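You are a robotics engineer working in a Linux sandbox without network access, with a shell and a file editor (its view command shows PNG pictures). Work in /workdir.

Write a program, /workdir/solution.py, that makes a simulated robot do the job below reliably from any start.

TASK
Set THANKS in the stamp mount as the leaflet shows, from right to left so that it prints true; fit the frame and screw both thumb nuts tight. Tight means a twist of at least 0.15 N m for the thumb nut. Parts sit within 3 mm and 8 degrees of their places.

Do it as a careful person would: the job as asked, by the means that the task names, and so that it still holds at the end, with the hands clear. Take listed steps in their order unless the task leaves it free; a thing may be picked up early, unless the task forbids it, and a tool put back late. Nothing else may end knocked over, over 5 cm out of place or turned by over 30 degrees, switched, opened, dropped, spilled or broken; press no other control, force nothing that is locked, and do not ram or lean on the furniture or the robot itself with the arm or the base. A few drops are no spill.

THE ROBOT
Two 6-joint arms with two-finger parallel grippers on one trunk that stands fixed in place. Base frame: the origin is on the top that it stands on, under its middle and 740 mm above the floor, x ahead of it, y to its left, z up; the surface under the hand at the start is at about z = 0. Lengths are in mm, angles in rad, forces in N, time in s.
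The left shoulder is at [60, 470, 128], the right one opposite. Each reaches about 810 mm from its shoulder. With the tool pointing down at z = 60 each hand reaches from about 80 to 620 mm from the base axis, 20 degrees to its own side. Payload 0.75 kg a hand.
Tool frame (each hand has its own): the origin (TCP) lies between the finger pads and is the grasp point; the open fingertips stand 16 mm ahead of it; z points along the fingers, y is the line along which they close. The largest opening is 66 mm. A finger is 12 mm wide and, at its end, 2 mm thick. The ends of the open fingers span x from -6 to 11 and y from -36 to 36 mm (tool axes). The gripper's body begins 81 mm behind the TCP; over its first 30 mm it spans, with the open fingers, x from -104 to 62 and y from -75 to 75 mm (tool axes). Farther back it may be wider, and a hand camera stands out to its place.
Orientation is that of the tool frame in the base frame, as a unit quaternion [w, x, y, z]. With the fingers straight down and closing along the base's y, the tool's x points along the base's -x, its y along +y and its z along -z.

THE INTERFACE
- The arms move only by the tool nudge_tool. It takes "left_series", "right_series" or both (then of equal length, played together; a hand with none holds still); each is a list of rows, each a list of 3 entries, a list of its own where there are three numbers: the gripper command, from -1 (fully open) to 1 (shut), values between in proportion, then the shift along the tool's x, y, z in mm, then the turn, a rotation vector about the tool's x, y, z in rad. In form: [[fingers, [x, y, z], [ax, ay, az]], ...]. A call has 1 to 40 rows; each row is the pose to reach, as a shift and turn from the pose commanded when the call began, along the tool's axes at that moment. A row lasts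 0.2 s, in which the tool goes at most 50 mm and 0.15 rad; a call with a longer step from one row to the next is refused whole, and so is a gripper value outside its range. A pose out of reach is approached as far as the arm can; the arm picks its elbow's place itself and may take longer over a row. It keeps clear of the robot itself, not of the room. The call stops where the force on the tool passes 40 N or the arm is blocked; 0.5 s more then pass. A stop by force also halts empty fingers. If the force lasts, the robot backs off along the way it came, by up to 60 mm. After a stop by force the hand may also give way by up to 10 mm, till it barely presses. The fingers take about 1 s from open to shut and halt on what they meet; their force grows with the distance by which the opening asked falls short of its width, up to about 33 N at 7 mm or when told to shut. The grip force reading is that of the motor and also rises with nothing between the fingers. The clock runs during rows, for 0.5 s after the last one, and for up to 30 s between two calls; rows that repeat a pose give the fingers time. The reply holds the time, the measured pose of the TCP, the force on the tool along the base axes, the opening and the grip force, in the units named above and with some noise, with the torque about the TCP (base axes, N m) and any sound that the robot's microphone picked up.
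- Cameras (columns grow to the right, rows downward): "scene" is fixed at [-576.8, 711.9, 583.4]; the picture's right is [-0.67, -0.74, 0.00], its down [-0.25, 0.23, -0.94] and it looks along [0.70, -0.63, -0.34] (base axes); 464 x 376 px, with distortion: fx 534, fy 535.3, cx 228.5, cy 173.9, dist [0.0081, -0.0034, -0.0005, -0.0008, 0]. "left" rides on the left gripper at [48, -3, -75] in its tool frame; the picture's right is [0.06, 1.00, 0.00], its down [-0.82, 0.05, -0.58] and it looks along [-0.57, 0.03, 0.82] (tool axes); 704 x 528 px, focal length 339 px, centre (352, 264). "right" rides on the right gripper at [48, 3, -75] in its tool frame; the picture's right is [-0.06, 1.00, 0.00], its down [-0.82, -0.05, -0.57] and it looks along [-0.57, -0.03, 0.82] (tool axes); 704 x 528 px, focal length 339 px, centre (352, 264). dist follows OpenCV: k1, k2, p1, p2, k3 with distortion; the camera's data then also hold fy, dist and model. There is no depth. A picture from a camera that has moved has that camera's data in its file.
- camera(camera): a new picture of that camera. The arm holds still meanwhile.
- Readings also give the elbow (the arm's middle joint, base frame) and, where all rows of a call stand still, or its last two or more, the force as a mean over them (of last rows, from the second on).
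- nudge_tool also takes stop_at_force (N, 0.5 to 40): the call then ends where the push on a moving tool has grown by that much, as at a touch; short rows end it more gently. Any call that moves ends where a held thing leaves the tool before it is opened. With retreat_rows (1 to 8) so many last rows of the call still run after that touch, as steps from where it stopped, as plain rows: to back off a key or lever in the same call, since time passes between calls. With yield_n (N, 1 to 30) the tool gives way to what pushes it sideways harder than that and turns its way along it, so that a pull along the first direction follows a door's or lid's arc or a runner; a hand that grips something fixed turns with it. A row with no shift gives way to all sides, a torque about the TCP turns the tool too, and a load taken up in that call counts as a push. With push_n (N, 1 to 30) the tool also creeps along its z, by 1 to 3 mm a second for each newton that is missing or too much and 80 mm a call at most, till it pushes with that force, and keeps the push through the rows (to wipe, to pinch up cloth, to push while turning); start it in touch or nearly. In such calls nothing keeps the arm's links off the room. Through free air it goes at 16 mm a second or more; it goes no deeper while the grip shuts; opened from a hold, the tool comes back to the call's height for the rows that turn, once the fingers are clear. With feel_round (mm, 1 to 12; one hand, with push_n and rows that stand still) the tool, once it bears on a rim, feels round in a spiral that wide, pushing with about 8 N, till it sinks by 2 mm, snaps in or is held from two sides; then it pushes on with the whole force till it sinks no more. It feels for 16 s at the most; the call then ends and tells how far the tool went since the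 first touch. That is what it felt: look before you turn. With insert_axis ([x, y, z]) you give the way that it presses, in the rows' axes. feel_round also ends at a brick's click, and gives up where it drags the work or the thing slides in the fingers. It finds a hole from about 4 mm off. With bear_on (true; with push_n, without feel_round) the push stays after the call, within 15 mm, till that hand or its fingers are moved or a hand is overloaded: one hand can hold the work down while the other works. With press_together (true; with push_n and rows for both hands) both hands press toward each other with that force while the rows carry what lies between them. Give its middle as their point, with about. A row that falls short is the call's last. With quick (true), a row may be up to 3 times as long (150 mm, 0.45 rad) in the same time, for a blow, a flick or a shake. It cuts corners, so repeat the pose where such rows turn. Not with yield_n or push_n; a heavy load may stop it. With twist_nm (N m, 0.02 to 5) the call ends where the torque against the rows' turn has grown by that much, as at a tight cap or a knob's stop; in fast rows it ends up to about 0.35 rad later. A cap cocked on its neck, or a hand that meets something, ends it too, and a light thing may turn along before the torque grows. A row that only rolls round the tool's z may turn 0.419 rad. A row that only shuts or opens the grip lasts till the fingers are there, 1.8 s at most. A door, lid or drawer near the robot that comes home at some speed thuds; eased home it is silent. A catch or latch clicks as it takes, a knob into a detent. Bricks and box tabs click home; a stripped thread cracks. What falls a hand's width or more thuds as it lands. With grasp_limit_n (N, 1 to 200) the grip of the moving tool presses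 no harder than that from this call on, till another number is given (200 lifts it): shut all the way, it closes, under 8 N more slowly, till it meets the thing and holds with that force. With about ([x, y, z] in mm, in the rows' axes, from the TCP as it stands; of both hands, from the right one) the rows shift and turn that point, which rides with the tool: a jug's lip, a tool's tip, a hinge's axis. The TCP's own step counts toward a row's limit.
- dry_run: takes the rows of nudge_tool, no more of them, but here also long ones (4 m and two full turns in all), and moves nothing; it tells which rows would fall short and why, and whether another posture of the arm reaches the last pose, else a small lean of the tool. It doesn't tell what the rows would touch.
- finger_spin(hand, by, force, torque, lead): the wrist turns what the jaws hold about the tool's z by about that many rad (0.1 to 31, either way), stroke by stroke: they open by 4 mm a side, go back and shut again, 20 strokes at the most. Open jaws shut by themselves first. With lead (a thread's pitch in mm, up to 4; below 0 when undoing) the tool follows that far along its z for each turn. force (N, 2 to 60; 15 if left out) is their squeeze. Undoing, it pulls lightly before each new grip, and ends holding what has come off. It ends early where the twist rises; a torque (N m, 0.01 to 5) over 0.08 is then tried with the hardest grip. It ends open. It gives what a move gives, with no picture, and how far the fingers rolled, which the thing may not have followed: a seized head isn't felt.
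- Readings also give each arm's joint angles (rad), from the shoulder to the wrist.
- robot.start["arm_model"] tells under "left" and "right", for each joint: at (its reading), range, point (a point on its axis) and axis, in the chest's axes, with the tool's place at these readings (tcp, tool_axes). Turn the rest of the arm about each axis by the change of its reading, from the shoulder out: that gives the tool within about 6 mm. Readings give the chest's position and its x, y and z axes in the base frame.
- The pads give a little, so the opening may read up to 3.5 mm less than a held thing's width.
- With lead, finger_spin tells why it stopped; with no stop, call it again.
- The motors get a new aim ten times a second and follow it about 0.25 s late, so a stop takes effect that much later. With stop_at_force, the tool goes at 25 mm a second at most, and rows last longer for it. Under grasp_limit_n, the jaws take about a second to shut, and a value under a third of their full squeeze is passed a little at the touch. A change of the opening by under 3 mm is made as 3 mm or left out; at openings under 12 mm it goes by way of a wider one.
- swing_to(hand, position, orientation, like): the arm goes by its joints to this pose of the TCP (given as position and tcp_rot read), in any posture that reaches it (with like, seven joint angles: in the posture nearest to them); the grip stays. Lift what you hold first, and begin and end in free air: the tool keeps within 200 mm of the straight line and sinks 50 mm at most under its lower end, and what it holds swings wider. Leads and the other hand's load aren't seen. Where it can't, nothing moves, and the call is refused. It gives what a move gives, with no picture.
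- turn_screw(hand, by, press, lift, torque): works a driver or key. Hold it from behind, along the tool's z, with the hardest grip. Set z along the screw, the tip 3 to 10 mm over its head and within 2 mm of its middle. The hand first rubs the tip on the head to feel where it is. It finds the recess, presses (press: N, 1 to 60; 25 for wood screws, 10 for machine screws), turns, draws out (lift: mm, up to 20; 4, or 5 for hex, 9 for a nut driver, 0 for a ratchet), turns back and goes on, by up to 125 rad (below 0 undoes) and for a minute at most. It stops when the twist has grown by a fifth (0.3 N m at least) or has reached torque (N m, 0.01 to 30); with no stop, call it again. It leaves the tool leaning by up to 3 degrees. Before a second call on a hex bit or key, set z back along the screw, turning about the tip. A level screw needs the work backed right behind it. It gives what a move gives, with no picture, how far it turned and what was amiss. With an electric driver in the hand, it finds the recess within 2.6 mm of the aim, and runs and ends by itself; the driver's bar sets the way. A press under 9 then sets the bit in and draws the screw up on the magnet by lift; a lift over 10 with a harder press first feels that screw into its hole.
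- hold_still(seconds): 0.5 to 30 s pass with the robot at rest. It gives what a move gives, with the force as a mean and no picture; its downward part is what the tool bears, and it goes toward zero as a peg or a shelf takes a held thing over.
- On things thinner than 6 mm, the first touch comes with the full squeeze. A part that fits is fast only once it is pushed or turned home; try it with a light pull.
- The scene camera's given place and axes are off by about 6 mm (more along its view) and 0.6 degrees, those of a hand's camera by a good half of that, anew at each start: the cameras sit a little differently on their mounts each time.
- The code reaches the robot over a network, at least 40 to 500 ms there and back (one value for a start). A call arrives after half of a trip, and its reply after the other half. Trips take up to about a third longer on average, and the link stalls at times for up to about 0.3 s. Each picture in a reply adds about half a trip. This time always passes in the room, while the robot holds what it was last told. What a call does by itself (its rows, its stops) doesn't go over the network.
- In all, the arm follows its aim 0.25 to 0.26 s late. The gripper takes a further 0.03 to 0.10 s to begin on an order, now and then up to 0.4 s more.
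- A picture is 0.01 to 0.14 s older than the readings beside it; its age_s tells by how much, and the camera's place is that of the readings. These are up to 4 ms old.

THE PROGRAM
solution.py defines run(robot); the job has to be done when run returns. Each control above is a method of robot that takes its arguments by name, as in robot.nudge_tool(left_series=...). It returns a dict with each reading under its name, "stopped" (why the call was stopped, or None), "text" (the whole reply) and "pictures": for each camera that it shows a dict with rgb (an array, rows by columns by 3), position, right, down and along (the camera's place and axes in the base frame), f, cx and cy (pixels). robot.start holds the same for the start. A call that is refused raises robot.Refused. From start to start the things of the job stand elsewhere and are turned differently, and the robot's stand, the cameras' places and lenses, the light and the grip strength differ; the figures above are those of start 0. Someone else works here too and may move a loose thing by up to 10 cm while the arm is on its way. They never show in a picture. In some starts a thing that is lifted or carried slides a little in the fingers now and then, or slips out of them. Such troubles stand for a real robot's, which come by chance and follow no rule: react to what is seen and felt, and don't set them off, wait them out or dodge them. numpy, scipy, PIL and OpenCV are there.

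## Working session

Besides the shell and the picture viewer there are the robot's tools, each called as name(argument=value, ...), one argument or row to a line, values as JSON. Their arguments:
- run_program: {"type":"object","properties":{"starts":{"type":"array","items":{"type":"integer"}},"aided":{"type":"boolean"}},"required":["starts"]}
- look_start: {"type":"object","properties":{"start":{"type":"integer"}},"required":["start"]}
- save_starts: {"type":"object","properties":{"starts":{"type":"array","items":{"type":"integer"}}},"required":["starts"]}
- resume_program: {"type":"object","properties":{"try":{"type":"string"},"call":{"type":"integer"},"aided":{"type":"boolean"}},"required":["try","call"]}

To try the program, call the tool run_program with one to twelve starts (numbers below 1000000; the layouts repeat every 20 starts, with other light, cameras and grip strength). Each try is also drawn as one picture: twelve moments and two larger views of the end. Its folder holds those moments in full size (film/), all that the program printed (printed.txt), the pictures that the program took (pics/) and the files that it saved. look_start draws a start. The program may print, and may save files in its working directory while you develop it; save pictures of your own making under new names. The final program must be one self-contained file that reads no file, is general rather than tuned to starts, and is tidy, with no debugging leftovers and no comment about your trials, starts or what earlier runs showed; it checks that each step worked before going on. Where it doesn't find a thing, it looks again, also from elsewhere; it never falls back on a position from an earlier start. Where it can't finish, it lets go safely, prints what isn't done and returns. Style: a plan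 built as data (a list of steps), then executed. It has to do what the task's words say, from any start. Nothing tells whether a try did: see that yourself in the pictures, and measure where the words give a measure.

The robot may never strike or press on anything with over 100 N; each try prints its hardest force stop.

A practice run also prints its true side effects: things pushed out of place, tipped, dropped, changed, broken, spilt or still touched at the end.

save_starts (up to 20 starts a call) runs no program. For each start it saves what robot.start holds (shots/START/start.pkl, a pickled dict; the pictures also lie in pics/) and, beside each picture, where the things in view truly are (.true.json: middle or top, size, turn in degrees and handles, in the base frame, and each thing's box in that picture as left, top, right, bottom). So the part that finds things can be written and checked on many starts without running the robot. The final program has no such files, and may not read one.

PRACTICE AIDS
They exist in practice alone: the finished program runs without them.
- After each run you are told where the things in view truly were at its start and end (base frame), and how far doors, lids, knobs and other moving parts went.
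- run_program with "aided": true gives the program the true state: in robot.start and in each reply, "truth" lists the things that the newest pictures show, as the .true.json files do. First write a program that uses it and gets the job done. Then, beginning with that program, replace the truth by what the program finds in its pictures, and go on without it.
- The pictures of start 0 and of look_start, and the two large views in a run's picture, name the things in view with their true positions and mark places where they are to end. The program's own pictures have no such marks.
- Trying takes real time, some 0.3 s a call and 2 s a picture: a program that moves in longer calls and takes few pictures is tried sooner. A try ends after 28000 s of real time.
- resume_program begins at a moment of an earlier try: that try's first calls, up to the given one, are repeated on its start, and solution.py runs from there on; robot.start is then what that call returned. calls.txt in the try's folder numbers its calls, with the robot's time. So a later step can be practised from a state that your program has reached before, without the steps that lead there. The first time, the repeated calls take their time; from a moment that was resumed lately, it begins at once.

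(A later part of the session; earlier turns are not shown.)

```bash
cd /workdir; cat src/f_calibrate.py src/g_bench.py src/h_plan.py
```

```text
# ---------------------------------------------------------------- calibration

TABLE = np.array([[40, -520], [600, 340]])
CELL = 2.0
CELLS = np.stack(np.meshgrid(*(np.arange(*ends, CELL) for ends in TABLE.T), indexing="ij"), axis=2)
# How far the joints' readings and the camera's given place on the hand may be off.
DOUBT = np.array([0.012, 0.012, 0.012, 0.04, 0.04, 0.04, 2.5, 2.5, 3.7, 0.0045, 0.0045, 0.0045])
WIDE = (50, 50, 50, 0.3, 0.3, 0.3)


def from_above(view, z):
    """The picture laid onto a level plane over the table, and which of its cells the camera sees well."""
    points = np.dstack([CELLS, np.full(CELLS.shape[:2], z)])
    eye = view.camera[:3, 3]
    return sample(view.image, view.project(points)), view.sees(points) & (norm(points - eye, axis=2) < 2 * eye[2])


def balance_white(hand, views):
    """Scales the camera's colours so that the table is a middling grey."""
    table = np.vstack([image[seen] for image, seen in (from_above(view, 0) for view in views)])
    gain = np.float32(120 / np.median(table, axis=0))
    hand.white = hand.white * gain
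    for view in views:
        view.image *= gain


def wooden(image):
    lean, warmth = tints(image)
    return (warmth > 0.22) & (lean < 0.15)


def facing(view, place):
    """Axes whose z points from the place to the camera."""
    toward = unit(view.camera[:3, 3] - place[:3, 3])
    across = unit(np.cross(place[:3, 1], toward))
    return np.transpose([across, np.cross(toward, across), toward])


def find_mount(view):
    """Fits the mount to a patch of wood of its size, if the picture shows one."""
    image, seen = from_above(view, 12)
    wood = cv2.morphologyEx((wooden(image) & seen).astype(np.uint8), cv2.MORPH_CLOSE, np.ones((3, 3)))
    wood = cv2.morphologyEx(wood, cv2.MORPH_OPEN, cv2.getStructuringElement(cv2.MORPH_ELLIPSE, (29, 29)))
    for outline in cv2.findContours(wood, cv2.RETR_EXTERNAL, cv2.CHAIN_APPROX_NONE)[0]:
        corners = TABLE[0] + CELL * cv2.boxPoints(cv2.minAreaRect(outline))[:, ::-1]
        short, long = sorted((corners[1] - corners[0], corners[2] - corners[1]), key=norm)
        if 65 < norm(short) < 115 and 230 < norm(long) < 320:
            guess = upright((*corners.mean(0), 0), np.arctan(-long[0] / (long[1] + 1e-9)))
            tilts = around(0.09, 0.045)
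            offsets = grid(around(9, 3), around(12, 4), around(24, 12), tilts, tilts, around(0.05, 0.025))
            return view.search(SHAPES["mount"], guess, offsets, 2.5, WIDE, facing(view, guess))
    return Fit(STILL, 0, 0, None)


class Observation:
    """Where a camera saw the mount, or its own fingers, and how much each direction of that counts."""

    def __init__(self, view, fit, of_fingers):
        self.hand, self.joints, self.of_fingers = view.hand, view.joints, of_fingers
        self.seen = inverse(view.camera) @ fit.place
        spread = 4 * inverse(fit.information) + np.diag([0.4, 0.4, 0.4, 0.0025, 0.0025, 0.0025]) ** 2
        self.weights = np.linalg.cholesky(inverse(spread)).T

    def misses(self, mount):
        thing = STILL if self.of_fingers else inverse(self.hand.true_pose(self.joints)) @ mount
        return self.weights @ difference(self.seen, inverse(self.hand.eye) @ thing)


def observe(view, shape, guess, reaches, of_fingers=False):
    slack = (4, 4, 4, 0.01, 0.01, 0.01) if of_fingers else WIDE
    fit = view.refine(shape, guess, slack, reaches, guess[:3, :3], masked=not of_fingers)
    return [Observation(view, fit, of_fingers)] if fit.sound(0.6, 60) else []


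def observe_fingers(view):
    return observe(view, finger_shape(view.opening), view.tool, (30, 20, 12, 8, 5, 3, 2), True)


def adjust(hands, observations, mount):
    """Sets the joints' offsets and the cameras' places to agree best with the observations. Gives the mount's place."""
    def apply(x):
        for hand, part in zip(hands, x[3:].reshape(-1, 12) * DOUBT):
            hand.offsets, hand.eye = part[:6], moved(hand.given_eye, part[6:9], part[9:])
        return moved(mount, (100 * x[0], 100 * x[1], 0), (0, 0, x[2]))

    def residuals(x):
        place = apply(x)
        return np.concatenate([observation.misses(place) for observation in observations] + [x])

    start = np.zeros(3 + 12 * len(hands))
    return apply(solve(residuals, solve(residuals, start, 2)[0], 4, 6 * len(observations), 2.5)[0])


def find_frame(views, mount):
    """Matches the frame's outline against all edges as seen from above, and fits it where it matches best."""
    field, count, shape = 0, 0.5, SHAPES["frame"]
    for view in views:
        image, seen = from_above(view, REST_HEIGHT + FRAME_THICKNESS)
        field, count = field + edge_field(image, 1.0) * seen[..., None], count + seen
    on_mount = (abs((CELLS - mount[:2, 3]) @ mount[:2, :2]) < (46, 139)).all(2)
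    field = np.float32(field * (~on_mount / count)[..., None])
    peaks = []
    for yaw in np.arange(-np.pi / 2, np.pi / 2, 0.035):
        points, along = (part @ spin((0, 0, yaw)).T for part in (shape.points, shape.tangents))
        pattern = np.zeros((111, 111, 2), np.float32)
        cells = (points[:, :2] / CELL + 55).round().astype(int)
        pattern[cells[:, 0], cells[:, 1]] = np.c_[along[:, 0] ** 2 - along[:, 1] ** 2, -2 * along[:, 0] * along[:, 1]]
        match = sum(cv2.filter2D(field[..., k], -1, pattern[..., k], borderType=cv2.BORDER_CONSTANT) for k in (0, 1))
        peaks.append((match.max(), (*CELLS.reshape(-1, 2)[match.argmax()], REST_HEIGHT), yaw))
    for _, position, yaw in sorted(peaks, reverse=True)[:8]:
        guess = upright(position, yaw)
        for view in sorted(views, key=lambda view: -view.shown_size(shape, guess))[:2]:
            fit = view.search(shape, guess, LEVEL_OFFSETS, 1.5, LEVEL_SLACK)
            if fit.sound(0.7, 120):
                return fit.place
    return None


LEVEL_OFFSETS = grid(around(6, 1.5), around(6, 1.5), [0], [0], [0], around(0.045, 0.015))
LEVEL_SLACK = (3, 3, 1, 0.005, 0.005, 0.05)


# ---------------------------------------------------------------- what stands where

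WORD = "THANKS"
NUTS = ("first nut", "second nut")
CLEAR_HEIGHT = 90.0
SURE = {False: 0.88, True: 0.5}
PARK = {"left": (270, 330, 250), "right": (270, -330, 250)}
# Tours over the table: for each hand, the tool's yaw and the points from which it looks.
TOURS = [
    {"left": (-np.pi / 2, grid([310], range(300, 50, -60), [230])),
     "right": (np.pi / 2, grid([310], range(-440, -50, 55), [230]))},
    {"left": (0.0, grid([160, 260, 360], [120], [200])),
     "right": (0.0, np.vstack([grid([160, 260, 360], [-120], [200]), grid([400, 310, 220], [-300], [200])]))},
]


class Trouble(Exception):
    """A step did not go as it should."""


def kind_of(name):
    return "nut" if name in NUTS else name


def pointing_down(position, yaw):
    return pose(position, spin((0, 0, yaw)) @ DOWN)


def apart(a, b):
    return norm(a[:2, 3] - b[:2, 3])


class Bench:
    """The two hands, and the places of the things as last seen."""

    def __init__(self, robot):
        self.robot = robot
        self.hands = [Hand(robot, name) for name in ("left", "right")]
        self.places, self.fitted = {"pole": STILL}, {}

    def park(self, hand):
        hand.rise(CLEAR_HEIGHT)
        hand.move(pointing_down(PARK[hand.name], 0), opening=WIDEST)

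    def tour(self, stations):
        views = []
        for hand in self.hands:
            self.park(hand)
        for hand in self.hands:
            yaw, points = stations[hand.name]
            for point in points:
                hand.move(pointing_down(point, yaw))
                views.append(hand.look())
            self.park(hand)
        return views

    def calibrate(self, views):
        """Finds the mount, and by it and the fingers how the hands truly stand."""
        fingers, sights = [], []
        for hand in self.hands:
            own = [view for view in views if view.hand is hand]
            balance_white(hand, own)
            fingers += sum((observe_fingers(view) for view in own[-3:]), [])
        adjust(self.hands, fingers, STILL)
        for hand in self.hands:
            for view in reversed([view for view in views if view.hand is hand]):
                view.update()
                fit = find_mount(view)
                if fit.sound(0.75, 200):
                    sights += observe(view, SHAPES["mount"], fit.place, (3, 2))
                    mount = upright((*fit.place[:2, 3], 0), yaw_of(fit.place))
                    break
            else:
                raise Trouble(f"the {hand.name} camera did not find the mount")
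        for reaches in ((6, 4, 3, 2), (3, 2, 2)):
            mount = adjust(self.hands, fingers + sights, mount)
            for view in views:
                view.update()
            sights = sum((observe(view, SHAPES["mount"], mount, reaches) for view in views), [])
        self.places["mount"] = adjust(self.hands, fingers + sights, mount)
        for view in views:
            view.update()
        note('mount', self.places["mount"], truth('mount'), len(fingers), len(sights))  #dev
        for hand in self.hands: note(hand.name, (hand.offsets * 1000).round(), dd(difference(hand.given_eye, hand.eye)), [round(norm(o.misses(self.places["mount"])), 1) for o in fingers + sights if o.hand is hand])  #dev

    def take_stock(self, views):
        """Notes where the loose things stand that the pictures show."""
        groups = []
        seen = [sighting for view in views for sighting in sightings(view) if self.is_loose(sighting)]
        for sighting in sorted(seen, key=lambda s: norm(s.point - s.view.camera[:3, 3])):
            alike = [g for g in groups if g[0].scores.keys() == sighting.scores.keys() and norm(g[0].point - sighting.point) < 14]
            if alike:
                alike[0].append(sighting)
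            else:
                groups.append([sighting])
        names = [name for name in (*LETTERS, *NUTS) if name not in self.fitted]
        merits = np.array([[np.mean([s.scores.get(kind_of(name), 0) for s in group[:3]]) - SURE[name in NUTS]
                            for name in names] for group in groups]).reshape(-1, len(names))
        for name in names:
            self.places.pop(name, None)
        for k, n in zip(*linear_sum_assignment(np.maximum(merits, 0), maximize=True)):
            if merits[k, n] > 0:
                self.places[names[n]] = groups[k][0].places[kind_of(names[n])]
                note(names[n], self.places[names[n]], merits[k, n], len(groups[k]), truth(names[n]))  #dev
        if "frame" not in self.fitted:
            self.places.pop("frame", None)
            frame = find_frame(views, self.places["mount"])
            if frame is not None:
                self.places["frame"] = frame
                self.places.setdefault("rest", raised(frame, -REST_HEIGHT))
                note('frame', frame, truth('frame'))  #dev

    def is_loose(self, sighting):
        """Whether it is near enough the work to belong to it, and not on the mount."""
        on_mount = (abs(carry(inverse(self.places["mount"]), sighting.point)[:2]) < (36, 129)).all()
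        return not on_mount and (TABLE[0] < sighting.point[:2]).all() and (sighting.point[:2] < TABLE[1]).all()


# ---------------------------------------------------------------- choosing grasps

class Grip:
    """A way to hold a thing: the tool's pose in the thing's axes, and the thing's width between the fingers."""

    def __init__(self, cost, grasp, width):
        self.cost, self.grasp, self.width, self.opening = cost, grasp, width, width + 11


def grips(height, width, yaws):
    """Grips from above, upright and leaning, with the fingertips at that height on the thing."""
    leans = grid((0, -0.06, 0.06, -0.11, 0.11, -0.16, 0.16), (0, -0.08, 0.08, -0.16, 0.16, -0.26, 0.26))
    return [Grip(12 * abs(roll) + 4 * abs(pitch),
                 pointing_down((0, 0, height), yaw) @ pose(axes=spin((roll, pitch, 0))) @ pose(-FINGERTIP), width)
            for yaw in yaws for roll, pitch in leans]


FINGERTIP = np.array([3.4, 0, 16])
ALONG, ACROSS, ALL_ROUND = (0, np.pi), (-np.pi / 2, np.pi / 2), np.arange(12) * np.pi / 6
GRIPS = dict.fromkeys(LETTERS, grips(12, 22, ALONG) + grips(12, BLOCK_WIDTH, ACROSS))
GRIPS.update(frame=grips(-0.3, 42, ACROSS), nut=grips(3.8, 26, ALL_ROUND))
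# What each thing takes up, as upright prisms: middle in y, half length in x and y, rounding beyond that, top.
BULK = dict.fromkeys(LETTERS, [(0, 9.5, 15, 0, 8), (0, 9.5, 11, 0, LETTER_TOP)])
BULK.update(nut=[(0, 0, 0, 13, NUT_HEIGHT)], frame=[(0, 21, 106, 0, FRAME_THICKNESS)],
            rest=[(0, 8, 80, 0, REST_HEIGHT), (-66, 28, 7, 0, REST_HEIGHT), (66, 28, 7, 0, REST_HEIGHT)],
            mount=[(0, 40, 133, 0, 9.4), (0, 25, 108, 0, MOUNT_TOP), (-STUD_Y, 0, 0, 3, STUD_TOP), (STUD_Y, 0, 0, 3, STUD_TOP)],
            pole=[(0, 0, 0, 53, 42), (0, 0, 0, 46, 68), (0, 0, 0, 32, 108), (0, 0, 0, 22, 160)])
RELAY_COST = 1.2


def hand_points(opening):
    """Points on the outside of the fingers and of the gripper's body, in the tool's axes."""
    side, across, up = grid((-1, 1), (0, 0.5, 1), (0, 4, 8, 12, 17, 24, 32, 42, 54)).T
    fingers = np.c_[-1.5 - 0.37 * up + across * (9.8 + 0.57 * up), side * (opening / 2 + 2.5 + 0.55 * up), 16 - up]
    rim = [(62, 0), (62, 40), (30, 75), (0, 75), (-35, 75), (-70, 55), (-104, 35), (-104, 0)]
    return np.vstack([fingers, [(x, side * y, z) for x, y in rim for side in (-1, 1) for z in (-81, -111)]])


def gaps(points, name, place):
    """How far each point is from the thing."""
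    y, half_x, half_y, rounding, top = np.array(BULK[kind_of(name)], float).T
    local = carry(inverse(place), points)[:, None]
    beyond = np.stack([abs(local[..., 0]) - half_x, abs(local[..., 1] - y) - half_y])
    beside = norm(np.maximum(beyond, 0), axis=0) + np.minimum(beyond.max(0), 0) - rounding
    return np.maximum(beside, local[..., 2] - top).min(1)


def at_height(place, z):
    return raised(place, z - place[2, 3])


class Move:
    """A way to take a thing: the hand, its grip, and where it can put the thing, if at its goal."""

    def __init__(self, cost, hand, grip, seat):
        self.cost, self.hand, self.grip, self.seat = cost, hand, grip, seat


class Planner(Bench):
    def seats(self, name):
        """The places, in the mount's axes, at which the thing may end."""
        if name == "frame":
            return [upright((0, 0, FRAME_SEAT), yaw) for yaw in (0, np.pi)]
        if name in NUTS:
            seats = [upright((0, y, NUT_SEAT), yaw) for y in (-STUD_Y, STUD_Y) for yaw in ALL_ROUND]
            taken = [self.places[other] for other in self.fitted if other in NUTS and other != name]
            return [seat for seat in seats if all(apart(self.places["mount"] @ seat, nut) > 20 for nut in taken)]
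        y = (WORD.index(name) + 0.5) * BLOCK_WIDTH - RECESS_END
        return [upright((0, y, RECESS_FLOOR), -np.pi / 2)]

    def crowding(self, name, tool, opening):
        """A cost that grows as the open hand comes near anything but the named thing."""
        points = carry(tool, hand_points(opening))
        room = min(gaps(points, other, place).min() for other, place in self.places.items() if other != name)
        leaflet_foot = max(self.places["mount"][0, 3] + 150, carry(tool, (0, 0, 16))[0] + 36)
        room = min(room, ((leaflet_foot + points[:, 2] / 2 - points[:, 0]) / 1.12).min() - 4)
        return 0.02 * max(0, 15 - room) + 0.3 * max(0, 4 - room) + 0.5 * max(0, -room)

    @staticmethod
    def serves(hand, tool):
        return hand.reaches(tool) and hand.reaches(at_height(tool, CLEAR_HEIGHT))

    def seat_for(self, name, hand, grip):
        """A seat to which the hand can bring the thing in that grip."""
        if grip.width == BLOCK_WIDTH or name in NUTS and grip.cost > 0:
            return None
        tools = [(seat, self.places["mount"] @ seat @ grip.grasp) for seat in self.seats(name)]
        tools = [(seat, tool) for seat, tool in tools
                 if abs(tool[:3, 0] @ self.places["mount"][:3, 1]) > 0.9 and hand.may_reach(at_height(tool, CLEAR_HEIGHT))]
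        tools.sort(key=lambda pair: abs(hand.joints_for(pair[1])[5]))
        return next((seat for seat, tool in tools if self.serves(hand, tool)), None)

    def choose(self, name, place, worst=np.inf):
        """The cheapest way to take the thing from that place."""
        best = Move(worst, None, None, None)
        for grip in sorted(GRIPS[kind_of(name)], key=lambda grip: grip.cost):
            if grip.cost >= best.cost:
                break
            tool = place @ grip.grasp
            hands = [hand for hand in reversed(self.hands) if hand.may_reach(tool)]
            cost = grip.cost + self.crowding(name, tool, grip.opening) if hands else np.inf
            for hand in hands:
                if cost < best.cost and self.serves(hand, tool):
                    seat = self.seat_for(name, hand, grip)
                    total = cost + (RELAY_COST if seat is None else 0)
                    if total < best.cost:
                        best = Move(total, hand, grip, seat)
        return best

    def relay_place(self, name, hand, grasp, opening):
        """A free place on the table that the hand reaches, and from which the thing can be brought to its seat."""
        spots = grid(np.arange(120, 420, 12), np.arange(-160, 160, 12), [0])
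        room = np.min([gaps(spots, other, place) for other, place in self.places.items() if other != name], axis=0)
        far = [norm(spots[:, :2] - each.pivots[0, :2], axis=1) for each in self.hands]
        own = far[self.hands.index(hand)]
        badness = np.maximum(far[1] - 545, 0) + np.maximum(own - 555, 0) + 3 * np.maximum(45 - room, 0)
        best = (np.inf, None)
        for k in np.argsort(badness + 0.01 * norm(spots - hand.tool[:3, 3], axis=1))[:60:4]:
            for yaw in ALL_ROUND:
                place = upright(spots[k], yaw)
                cost = 0.01 * badness[k] + self.crowding(name, place @ grasp, opening)
                if room[k] > 24 and cost < best[0] and self.serves(hand, place @ grasp):
                    onward = self.choose(name, place, min(best[0] - cost, RELAY_COST))
                    if onward.seat is not None:
                        best = (cost + onward.cost, place)
            if best[0] < 0.2:
                break
        if best[1] is None:
            raise Trouble(f"there is no free place to hand {name} over")
        return best[1]
```

```bash
cd /workdir; cat src/i_carry.py src/j_fit.py src/z_run.py; cat dev/build.py dev/trace.py dev/lib.py dev/ed.py dev/pic.py
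```

```text
# ---------------------------------------------------------------- taking, carrying and putting down

class Load:
    """The thing in a hand, the grip that was meant, and the tool's pose in that thing's axes as last seen."""

    def __init__(self, name, hand, grip, grasp):
        self.name, self.hand, self.grip, self.grasp = name, hand, grip, grasp

    @property
    def place(self):
        return self.hand.tool @ inverse(self.grasp)

    def move(self, *places, **options):
        return self.hand.move(*(place @ self.grasp for place in places), **options)

    def settle(self, place, **options):
        return self.hand.settle(place @ self.grasp, **options)


class Carrier(Planner):
    def travel(self, hand, goal, **options):
        """Goes to goal over the top of everything, once the other hand is out of the way."""
        for other in self.hands:
            if other is not hand and norm(other.tool[:3, 3] - PARK[other.name]) > 30:
                self.park(other)
        hand.rise(CLEAR_HEIGHT, speed=120)
        hand.move(at_height(goal, max(CLEAR_HEIGHT, goal[2, 3])), **options)

    def spot(self, name, view):
        """Fits the loose thing in a picture taken near it. Tells whether it is there."""
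        kind, known = kind_of(name), self.places[name]
        if name == "frame":
            fit = view.search(SHAPES[kind], known, LEVEL_OFFSETS, 2.0, LEVEL_SLACK)
            if fit.sound(0.7, 100):
                self.places[name] = fit.place
            note('spot', name, fit.place, fit.hits, fit.share, truth(name))  #dev
            return fit.sound(0.7, 100)
        twins = [place for other, place in self.places.items() if other != name and kind_of(other) == kind]
        found = [s for s in sightings(view) if s.kind == kind and s.scores[kind] > SURE[name in NUTS] and self.is_loose(s)
                 and all(apart(s.places[kind], twin) > 15 for twin in twins)]
        for sighting in sorted(found, key=lambda s: apart(s.places[kind], known)):
            fit = view.refine(SHAPES[kind], sighting.places[kind], (3, 3, 0.2, 0.002, 0.002, 0.001) if name in NUTS else (3, 3, 1, 0.008, 0.008, 0.1))
            note('spot', name, fit.place, fit.hits, fit.share, sighting.scores[kind], truth(name))  #dev
            if fit.sound(0.5):
                self.places[name] = fit.place
                return True
        return False

    def approach(self, name):
        """Brings a hand over the thing and sees it there."""
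        for _ in range(5):
            if name not in self.places:
                self.look_for(name)
            known = self.places[name]
            move = self.choose(name, known)
            if move.hand is None:
                raise Trouble(f"no hand reaches {name}")
            note('approach', name, move.hand.name, move.cost, known @ move.grip.grasp, 'direct' if move.seat is not None else 'relay')  #dev
            self.travel(move.hand, known @ move.grip.grasp, opening=WIDEST)
            move.hand.move(raised(known @ move.grip.grasp, 42), speed=120)
            if not self.spot(name, move.hand.look()):
                del self.places[name]
                continue
            self.places[name] = alike(name, self.places[name], known)
            if apart(known, self.places[name]) < 9 and norm(turn_between(known, self.places[name])) < 0.2:
                return move
        raise Trouble(f"{name} does not show where it was seen")

    def look_for(self, name):
        for stations in TOURS:
            self.take_stock(self.tour(stations))
            if name in self.places:
                return
        raise Trouble(f"{name} is not to be found")

    def take(self, name, move):
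        hand, grip = move.hand, move.grip
        goal = self.places[name] @ grip.grasp
        hand.move(raised(goal, 24), speed=80, opening=grip.opening)
        hand.settle(goal, speed=50, within=(1.3, 2.0, 1.2))
        load = Load(name, hand, grip, inverse(self.places[name]) @ hand.tool)
        error = difference(goal, hand.tool)
        if (abs(error[:3]) < 3.2).all():
            hand.set_jaws(0)
        note('take', name, dd(error), hand.opening, TRACE.last[hand.name + '_grasp_force'])  #dev
        if not self.holds(load):
            hand.set_jaws(grip.opening)
            hand.rise(CLEAR_HEIGHT, speed=100)
            raise Trouble(f"the grasp on {name} missed")
        return load

    @staticmethod
    def holds(load):
        return -4.5 < load.hand.opening - load.grip.width < 1.5

    def inspect_load(self, load):
        """Sees how the thing lies in the fingers."""
        view, shape = load.hand.look(), SHAPES[kind_of(load.name)]
        guess, axes = load.place, view.tool[:3, :3]
        slack = (3, 1.5, 1.5, 0.04, 0.08, 0.04) if load.name not in NUTS else (3, 1.5, 1.0, 0.004, 0.008, 0.002)
        offsets = grid(around(6, 1), around(3, 1), around(4, 2), [0], around(0.1 * (load.name not in NUTS), 0.1), [0])
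        fit = view.search(shape, guess, offsets, 2.0, slack, axes)
        note('held', load.name, dd(difference(guess, fit.place)), fit.hits, fit.share, fit.place, truth(load.name), load.hand.opening)  #dev
        if not self.holds(load) or not fit.sound(0.5):
            raise Trouble(f"{load.name} is not in the fingers as it should be")
        load.grasp = inverse(fit.place) @ view.tool
        view.covers = [(shape, fit.place)]
        return view

    def stamp(self, base, without=None):
        """The shape of the mount, or of its body alone, with the parts fitted so far."""
        parts = [(FITTED_SHAPES[kind_of(name)], place) for name, place in self.fitted.items() if name != without]
        return joined([(SHAPES[base], STILL), *parts])

    def see_mount(self, view):
        """The place of the mount's body, which has some play in its plate, as this picture shows it."""
        guess = self.places["mount"]
        offsets = grid(around(4, 0.8), around(4, 0.8), around(1.5, 1.5), [0], [0], [0])
        fit = view.search(self.stamp("mount"), guess, offsets, 1.5, (2, 2, 1.5, 0.0005, 0.0005, 0.01))
        offsets = grid(around(3, 0.5), around(1, 0.5), [0], [0], [0], around(0.02, 0.005))
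        fit = view.search(self.stamp("body"), fit.place, offsets, 1.0, (1, 1, 0.7, 0.003, 0.003, 0.015))
        note('mount', dd(difference(guess, fit.place)), fit.hits, fit.share)  #dev
        if not fit.sound(0.45, 25):
            raise Trouble("the mount does not show where it was")
        return fit.place

    def see_fitted(self, hand):
        """Looks at the parts in the mount and notes how they lie. Gives the fits of those in sight."""
        view, fits = hand.look(), {}
        mount = self.see_mount(view)
        for name, place in self.fitted.items():
            view.covers = [(self.stamp("mount", without=name), mount)]
            slack = (1.5, 1.5, 0.3, 0.005, 0.005, 0.001 if name in NUTS else 0.02)
            fits[name] = view.refine(FITTED_SHAPES[kind_of(name)], mount @ place, slack, (6, 4, 2, 2))
            if fits[name].sound(0.6, 25):
                self.fitted[name] = inverse(mount) @ fits[name].place
            note('   fitted', name, self.fitted[name], fits[name].hits, fits[name].share, truth(name))  #dev
        return fits

    def let_go(self, load):
        load.hand.set_jaws(load.grip.opening - 2)
        load.hand.rise(CLEAR_HEIGHT, speed=80)

    def hand_over(self, load):
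        """Puts the thing down where it can be taken better."""
        place = self.relay_place(load.name, load.hand, load.grasp, load.grip.opening)
        note('relay', place)  #dev
        self.travel(load.hand, place @ load.grasp)
        load.move(raised(place, 32), speed=100)
        self.inspect_load(load)
        load.move(raised(place, -1.5), speed=50)
        self.places[load.name] = at_height(load.place, 0)
        self.let_go(load)


def alike(name, place, other):
    """The same place, turned as near to other as the thing's symmetry allows."""
    if name in NUTS:
        return pose(place[:3, 3], other[:3, :3])
    turned = place @ upright((0, 0, 0), np.pi)
    if name in ("H", "N", "S", "frame") and place[:3, 0] @ other[:3, 0] < 0:
        return turned
    return place


# ---------------------------------------------------------------- fitting the parts

class Job(Carrier):
    def fit(self, name):
        for _ in range(3):
            move = self.approach(name)
            load = self.take(name, move)
            if move.seat is not None:
                break
            self.hand_over(load)
        {"frame": self.set_frame, "nut": self.set_nut}.get(kind_of(name), self.set_block)(load, move.seat)

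    def lower(self, load, place, step):
        """Lowers the thing toward place in steps so short that it never presses hard. Gives how far above it stops."""
        gap = load.place[2, 3] - place[2, 3]
        while gap > 0.7:
            load.move(raised(place, max(gap - step, -1)), speed=25, pressing=True)
            before, gap = gap, load.place[2, 3] - place[2, 3]
            note('  lower', dd(difference(place, load.place)), force(load.hand)[0], truth(load.name))  #dev
            if before - gap < 0.9:
                break
        return gap

    def set_block(self, load, seat):
        hand = load.hand
        mount = self.places["mount"]
        aside = lambda y, z: mount @ moved(seat, (0, y, z))
        rim = MOUNT_TOP - RECESS_FLOOR
        gap = 0.3 if load.name == WORD[-1] else 3.5
        self.travel(hand, aside(3.5, 0) @ load.grasp)
        load.move(aside(3.5, 36), speed=100)
        mount = self.see_mount(self.inspect_load(load))
        for attempt in range(8):
            if attempt == 0:
                load.move(aside(3.5, 31), aside(3.5, rim + 8), speed=50)
            load.move(aside(gap, rim + 3.5), speed=40)
            mount = self.see_mount(self.inspect_load(load))
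            if self.lower(load, aside(gap, 2.5), 3.2) < 2.2:
                break
        else:
            raise Trouble(f"{load.name} does not go into the recess")
        load.move(aside(-2.5, 1.5), speed=20, pressing=True)
        rel = lambda t: note(t, dd(difference(mount @ seat, load.place)), force(hand), truth(load.name))  #dev
        rel('slid')  #dev
        load.move(aside(-0.7, -1.2), speed=20, pressing=True)
        rel('down')  #dev
        self.leave(load, seat)

    def leave(self, load, seat):
        self.places[load.name] = self.places["mount"] @ seat
        self.fitted[load.name] = seat
        self.let_go(load)
        self.see_fitted(load.hand)

    def set_frame(self, load, seat):
        hand = load.hand
        mount = self.places["mount"]
        above = lambda z: mount @ raised(seat, z)
        self.travel(hand, above(0) @ load.grasp)
        load.move(above(32), speed=80)
        mount = self.see_mount(self.inspect_load(load))
        for attempt in range(6):
            load.move(above(23), speed=40)
            mount = self.see_mount(self.inspect_load(load))
            if self.lower(load, above(0), 2.6) < 2:
                break
            self.inspect_load(load)
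        self.see_mount(self.inspect_load(load))
        rel = lambda t: note(t, dd(difference(mount @ seat, load.place)), force(hand), truth(load.name))  #dev
        rel('seen')  #dev
        self.leave(load, seat)

    def set_nut(self, load, seat):
        hand = load.hand
        mount = self.places["mount"]
        top = STUD_TOP - NUT_SEAT
        above = lambda z: mount @ raised(seat, z)
        self.travel(hand, above(0) @ load.grasp)
        load.move(above(top + 26), speed=80)
        mount = self.see_mount(self.inspect_load(load))
        for attempt in range(8):
            load.move(above(top + 5), speed=40)
            mount = self.see_mount(self.inspect_load(load))
            height = self.lower(load, above(top - 5), 2.6) + top - 5
            if height < top - 2.8:
                break
        else:
            raise Trouble(f"{load.name} does not go onto its stud")
        self.places[load.name] = self.places["mount"] @ seat
        self.fitted[load.name] = raised(seat, height)
        self.screw(load.name, hand, mount)

    def grip_nut(self, name, hand, mount, roll):
        """Comes down on the nut on its stud with the wrist at that roll, and shuts the fingers."""
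        grip = GRIPS["nut"][0]
        hand.relax()
        hand.set_jaws(grip.opening)
        hand.roll(roll - hand.joints[5], 0.41)
        nut = mount @ self.fitted[name]
        nut = nut @ upright((0, 0, 0), yaw_of(inverse(nut) @ hand.tool @ inverse(grip.grasp)))
        hand.move(raised(nut @ grip.grasp, 5), nut @ grip.grasp, speed=30)
        note('grip', dd(difference(nut @ grip.grasp, hand.tool)), truth(name), truth('mount'))  #dev
        hand.set_jaws(0)
        if not self.holds(Load(name, hand, grip, grip.grasp)):
            raise Trouble(f"the grasp on {name} missed")

    def screw(self, name, hand, mount):
        for stroke in range(12):
            if stroke:
                self.grip_nut(name, hand, mount, -2.7)
            start = hand.joints[5]
            free = hand.roll(2.7 - start, 0.142, FINGERTIP[0], 1.5, twist_nm=0.1)
            sunk = min((hand.joints[5] - start) / (2 * np.pi), self.fitted[name][2, 3] - NUT_SEAT)
            self.fitted[name] = raised(self.fitted[name], -sunk)
            note('stroke', hand.joints[5] - start, hand.tool, hand.opening, force(hand), self.fitted[name], truth(name), truth('mount'))  #dev
            if not free:
                break
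        twists = []
        for k in range(14):
            if hand.joints[5] > 2.95:
                break
            hand.roll(0.03, 0.142, FINGERTIP[0])
            note('tighten', hand.twist, hand.opening, truth(name), truth('mount'))  #dev
        hand.relax()
        hand.set_jaws(37)
        hand.rise(CLEAR_HEIGHT, speed=80)
        hand.move(pointing_down(hand.tool[:3, 3], np.pi / 2 * np.sign(self.fitted[name][1, 3]) * -1))
        self.see_fitted(hand)

    def survey(self):
        views = self.tour(TOURS[0])
        self.calibrate(views)
        self.take_stock(views)

    def execute(self, plan, first=0):  #DEV
        for step, *arguments in plan:
            checkpoint(self, first); first += 1; note('==== STEP', first - 1, step, *arguments)  #dev
            getattr(self, step)(*arguments)
        checkpoint(self, first)  #dev


PLAN = [("survey",), *(("fit", letter) for letter in WORD), ("fit", "frame"), *(("fit", nut) for nut in NUTS)]


def run(robot):
    Job(robot).execute(PLAN)
"""build.py [--final] [--last N] [--resume RUN STEP] [--extra file]"""
import glob,argparse,pickle,base64,zlib,re
a=argparse.ArgumentParser(); a.add_argument('--final',action='store_true'); a.add_argument('--last',type=int); a.add_argument('--resume',nargs=2); a.add_argument('--extra'); a.add_argument('-o',default='/workdir/solution.py'); a=a.parse_args()
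s=''.join(open(f).read() for f in sorted(glob.glob('/workdir/src/[a-z]_*.py')))
if a.final:
    s=''.join(l for l in s.splitlines(True) if not l.rstrip().endswith('#dev'))
    s=s.replace(', first=0):  #DEV','):')
else:
    st,first,call='',0,0
    if a.resume:
        n,_,st=a.resume[0].partition('/'); d=glob.glob(f'/workdir/runs/{int(n):03d}_start{st or chr(42)}')[0]; first=int(a.resume[1]); call,blob=pickle.load(open(d+'/log.pkl','rb'))[1][first]
        st=base64.b64encode(zlib.compress(blob)).decode(); print('resume',d.split('/')[-1],'call',call)
    s+=open('/workdir/dev/trace.py').read()+f'\nSTATE,FIRST,LAST,CALL0={st!r},{first},{a.last},{call}\nEXTRA={(open(a.extra).read() if a.extra else "")!r}\n'
open(a.o,'w').write(s); compile(s,'s','exec'); print(len(s.splitlines()),'lines')


# ---- dev only
import pickle as _pickle, base64 as _b64, time as _time, zlib as _zlib, traceback as _tb
np.set_printoptions(precision=2, suppress=True, linewidth=200)
class Trace:
    def __init__(s, robot):
        s.r, s.log, s.start, s.Refused = robot, [], robot.start, robot.Refused
        s.truth, s.pics, s.states, s.t = robot.start.get('truth'), 0, {}, 0
        s.log.append(('start', {}, s.slim(robot.start)))
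    def slim(s, rep):
        return {**rep, 'pictures': {k: {a: b for a, b in v.items() if a != 'rgb'} for k, v in rep.get('pictures', {}).items()}}
    def __getattr__(s, m):
        def call(**kw):
            rep = getattr(s.r, m)(**kw); s.log.append((m, kw, s.slim(rep)))
            s.truth = rep.get('truth') or s.truth; s.t = rep.get('time_s', s.t); s.pics += m == 'camera'
            if m != 'camera': s.last = rep
            if rep['stopped'] or 'short by' in rep['text'] or m == 'finger_spin' or 'sound' in rep['text']:
                note('REPLY', m, rep['stopped'], [l for l in rep['text'].split('\n') if not l.startswith(('left_', 'right_', 'chest', 'time_s', 'left joints', 'right joints'))])
            return rep
        return call
TRACE = None
def note(*a):
    f = lambda x: f'{x:.2f}' if isinstance(x, (float, np.floating)) else (show(x) if isinstance(x, np.ndarray) and x.shape == (4, 4) else str(x))
    if not TRACE: return print(*map(f, a))
    print(f'[{len(TRACE.log) - 1 + CALL0} p{TRACE.pics} {TRACE.t:.0f}s]', *map(f, a), file=open('notes.txt', 'a'))
def show(p):
    return f'<{p[0,3]:.1f} {p[1,3]:.1f} {p[2,3]:.1f} y{np.degrees(yaw_of(p if p[2,2] > 0 else p @ pose(axes=DOWN))):.1f} t{np.degrees(p[0,2]):.1f},{np.degrees(p[1,2]):.1f}>'
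def dd(d): return '(' + ' '.join(f'{x:.1f}' for x in d[:3]) + ' | ' + ' '.join(f'{x:.1f}' for x in np.degrees(d[3:])) + ')'
def truth(name):
    key = {'frame': 'metal frame', 'mount': 'stamp mount'}.get(name, 'thumb nut' if 'nut' in name else f'letter {name.lower()} block')
    return ['{:.0f},{:.0f},{:.0f}/{:.0f}/{:.0f}'.format(*t['centre'], t['yaw'], t['tilt']) for t in (TRACE and TRACE.truth) or [] if t['name'] == key]
def force(hand): return TRACE.last[hand.name + '_ft_force'], TRACE.last[hand.name + '_moment']
def dump_state(job):
    d = lambda o, skip: {k: v for k, v in vars(o).items() if k not in skip}
    return _pickle.dumps((d(job, ('hands', 'robot', 'held')), [d(h, ('robot',)) for h in job.hands]))
def load_state(blob, robot):
    j, hs = _pickle.loads(blob); job = Job.__new__(Job); vars(job).update(j); job.robot = robot; job.hands = []; job.held = None
    for h in hs:
        o = Hand.__new__(Hand); vars(o).update(h); o.robot = robot; job.hands.append(o)
    if isinstance(job.fitted, list): job.fitted = {n: job.seats(n)[0] for n in job.fitted}
    return job
def checkpoint(job, k):
    if TRACE: TRACE.states[k] = (len(TRACE.log) - 1 + CALL0, dump_state(job))
def run(robot):
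    global TRACE
    TRACE = Trace(robot); t0 = _time.process_time()
    try:
        job = load_state(_zlib.decompress(_b64.b64decode(STATE)), TRACE) if STATE else Job(TRACE)
        if EXTRA: exec(EXTRA, {**globals(), 'job': job})
        else: job.execute(PLAN[FIRST:LAST], FIRST)
    except Exception:
        note(_tb.format_exc()); print(_tb.format_exc()[-200:])
    finally:
        note('END cpu', _time.process_time() - t0)
        _pickle.dump((TRACE.log, TRACE.states), open('log.pkl', 'wb'))
import glob
for _f in sorted(glob.glob('/workdir/src/[a-z]_*.py'))+['/workdir/dev/trace.py']: exec(compile(open(_f).read(),_f,'exec'))
import pickle,json
from PIL import Image
CALL0=0
class FakeRobot:
    Refused=RuntimeError
    def __init__(s,start): s.start=start
def rundir(n):
    n,_,st=str(n).partition('/'); return glob.glob(f'/workdir/runs/{int(n):03d}_start{st or chr(42)}')[0]
class Replay:
    """returns the logged replies of a run in order (optionally from a checkpoint)"""
    Refused=RuntimeError
    def __init__(s,n,step=None):
        s.d=rundir(n); s.log,s.states=pickle.load(open(s.d+'/log.pkl','rb')); s.k=0
        fs=[f for f in sorted(glob.glob(s.d+'/pics/*.png')) if not f.split('/')[-1].startswith('000')]
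        cams=[i for i,l in enumerate(s.log) if l[0]=='camera']; s.files=dict(zip(cams,fs[len(fs)-len(cams):])); s.cams=cams
        s.start=s.log[0][2]; s.call0=min([c for c,_ in s.states.values()] or [0])
        if step is not None: s.k=s.states[step][0]-s.call0
    def reply(s,k):
        m,kw,rep=s.log[k]
        if m=='camera': rep={**rep,'pictures':{c:{**p,'rgb':np.array(Image.open(s.files[k]).convert('RGB'))} for c,p in rep['pictures'].items()}}
        return rep
    def __getattr__(s,m):
        def call(**kw):
            s.k+=1
            assert s.log[s.k][0]==m,(s.k,m,s.log[s.k][0])
            return s.reply(s.k)
        return call
    def job(s,step=None): return load_state(s.states[max(s.states) if step is None else step][1],s)
    def view(s,job,p):
        """p-th picture (from 1)"""
        k=s.cams[p-1]; name=s.log[k][1]['camera']; h=[h for h in job.hands if h.name==name][0]
        h.read([l[2] for l in s.log[:k] if name+'_position' in l[2]][-1]); s.k=k-1; return h.look()
def draw(view,items,scale=2,crop=None,gamma=0.8):
    im=(255*np.clip(view.image[...,::-1]/255,0,1)**gamma).astype(np.uint8); im=cv2.resize(im,None,fx=scale,fy=scale,interpolation=cv2.INTER_CUBIC)
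    for k,(shape,place) in enumerate(items):
        for p in view.outline(shape,place)[1]: cv2.circle(im,tuple(np.clip(((p+.5)*scale-.5)*16,-1e6,1e6).astype(int)),12,[(0,255,0),(255,255,0),(255,0,255),(0,255,255)][k%4],-1,cv2.LINE_AA,4)
    return im if crop is None else im[crop[1]*scale:crop[3]*scale,crop[0]*scale:crop[2]*scale]
def sub(f,a,b,n=1):
    f='/workdir/src/'+f; s=open(f).read(); assert a in s,(f,a); open(f,'w').write(s.replace(a,b) if n==0 else s.replace(a,b,n))
def between(f,a,b,new):
    """replace from marker a up to (not incl.) marker b (None: end)"""
    f='/workdir/src/'+f; s=open(f).read(); i=s.index(a); j=len(s) if b is None else s.index(b,i); open(f,'w').write(s[:i]+new+s[j:])
"""pic.py RUN scale x0 y0 x1 y1 p..."""
exec(open('/workdir/dev/lib.py').read())
import sys
R=Replay(sys.argv[1]); s=float(sys.argv[2]); c=list(map(int,sys.argv[3:7])); ims=[]
for p in map(int,sys.argv[7:]):
    im=cv2.imread(R.files[R.cams[p-1]])[c[1]:c[3],c[0]:c[2]].astype(float)
    im=(255*np.clip(im/np.percentile(im,99.5),0,1)**0.8).astype(np.uint8); ims.append(cv2.resize(im,None,fx=s,fy=s,interpolation=cv2.INTER_CUBIC))
n=max(1,min(len(ims),int(1600/ims[0].shape[1])))
while len(ims)%n: ims.append(ims[0]*0)
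cv2.imwrite('/tmp/v.png',np.vstack([np.hstack(ims[i:i+n]) for i in range(0,len(ims),n)]))
```

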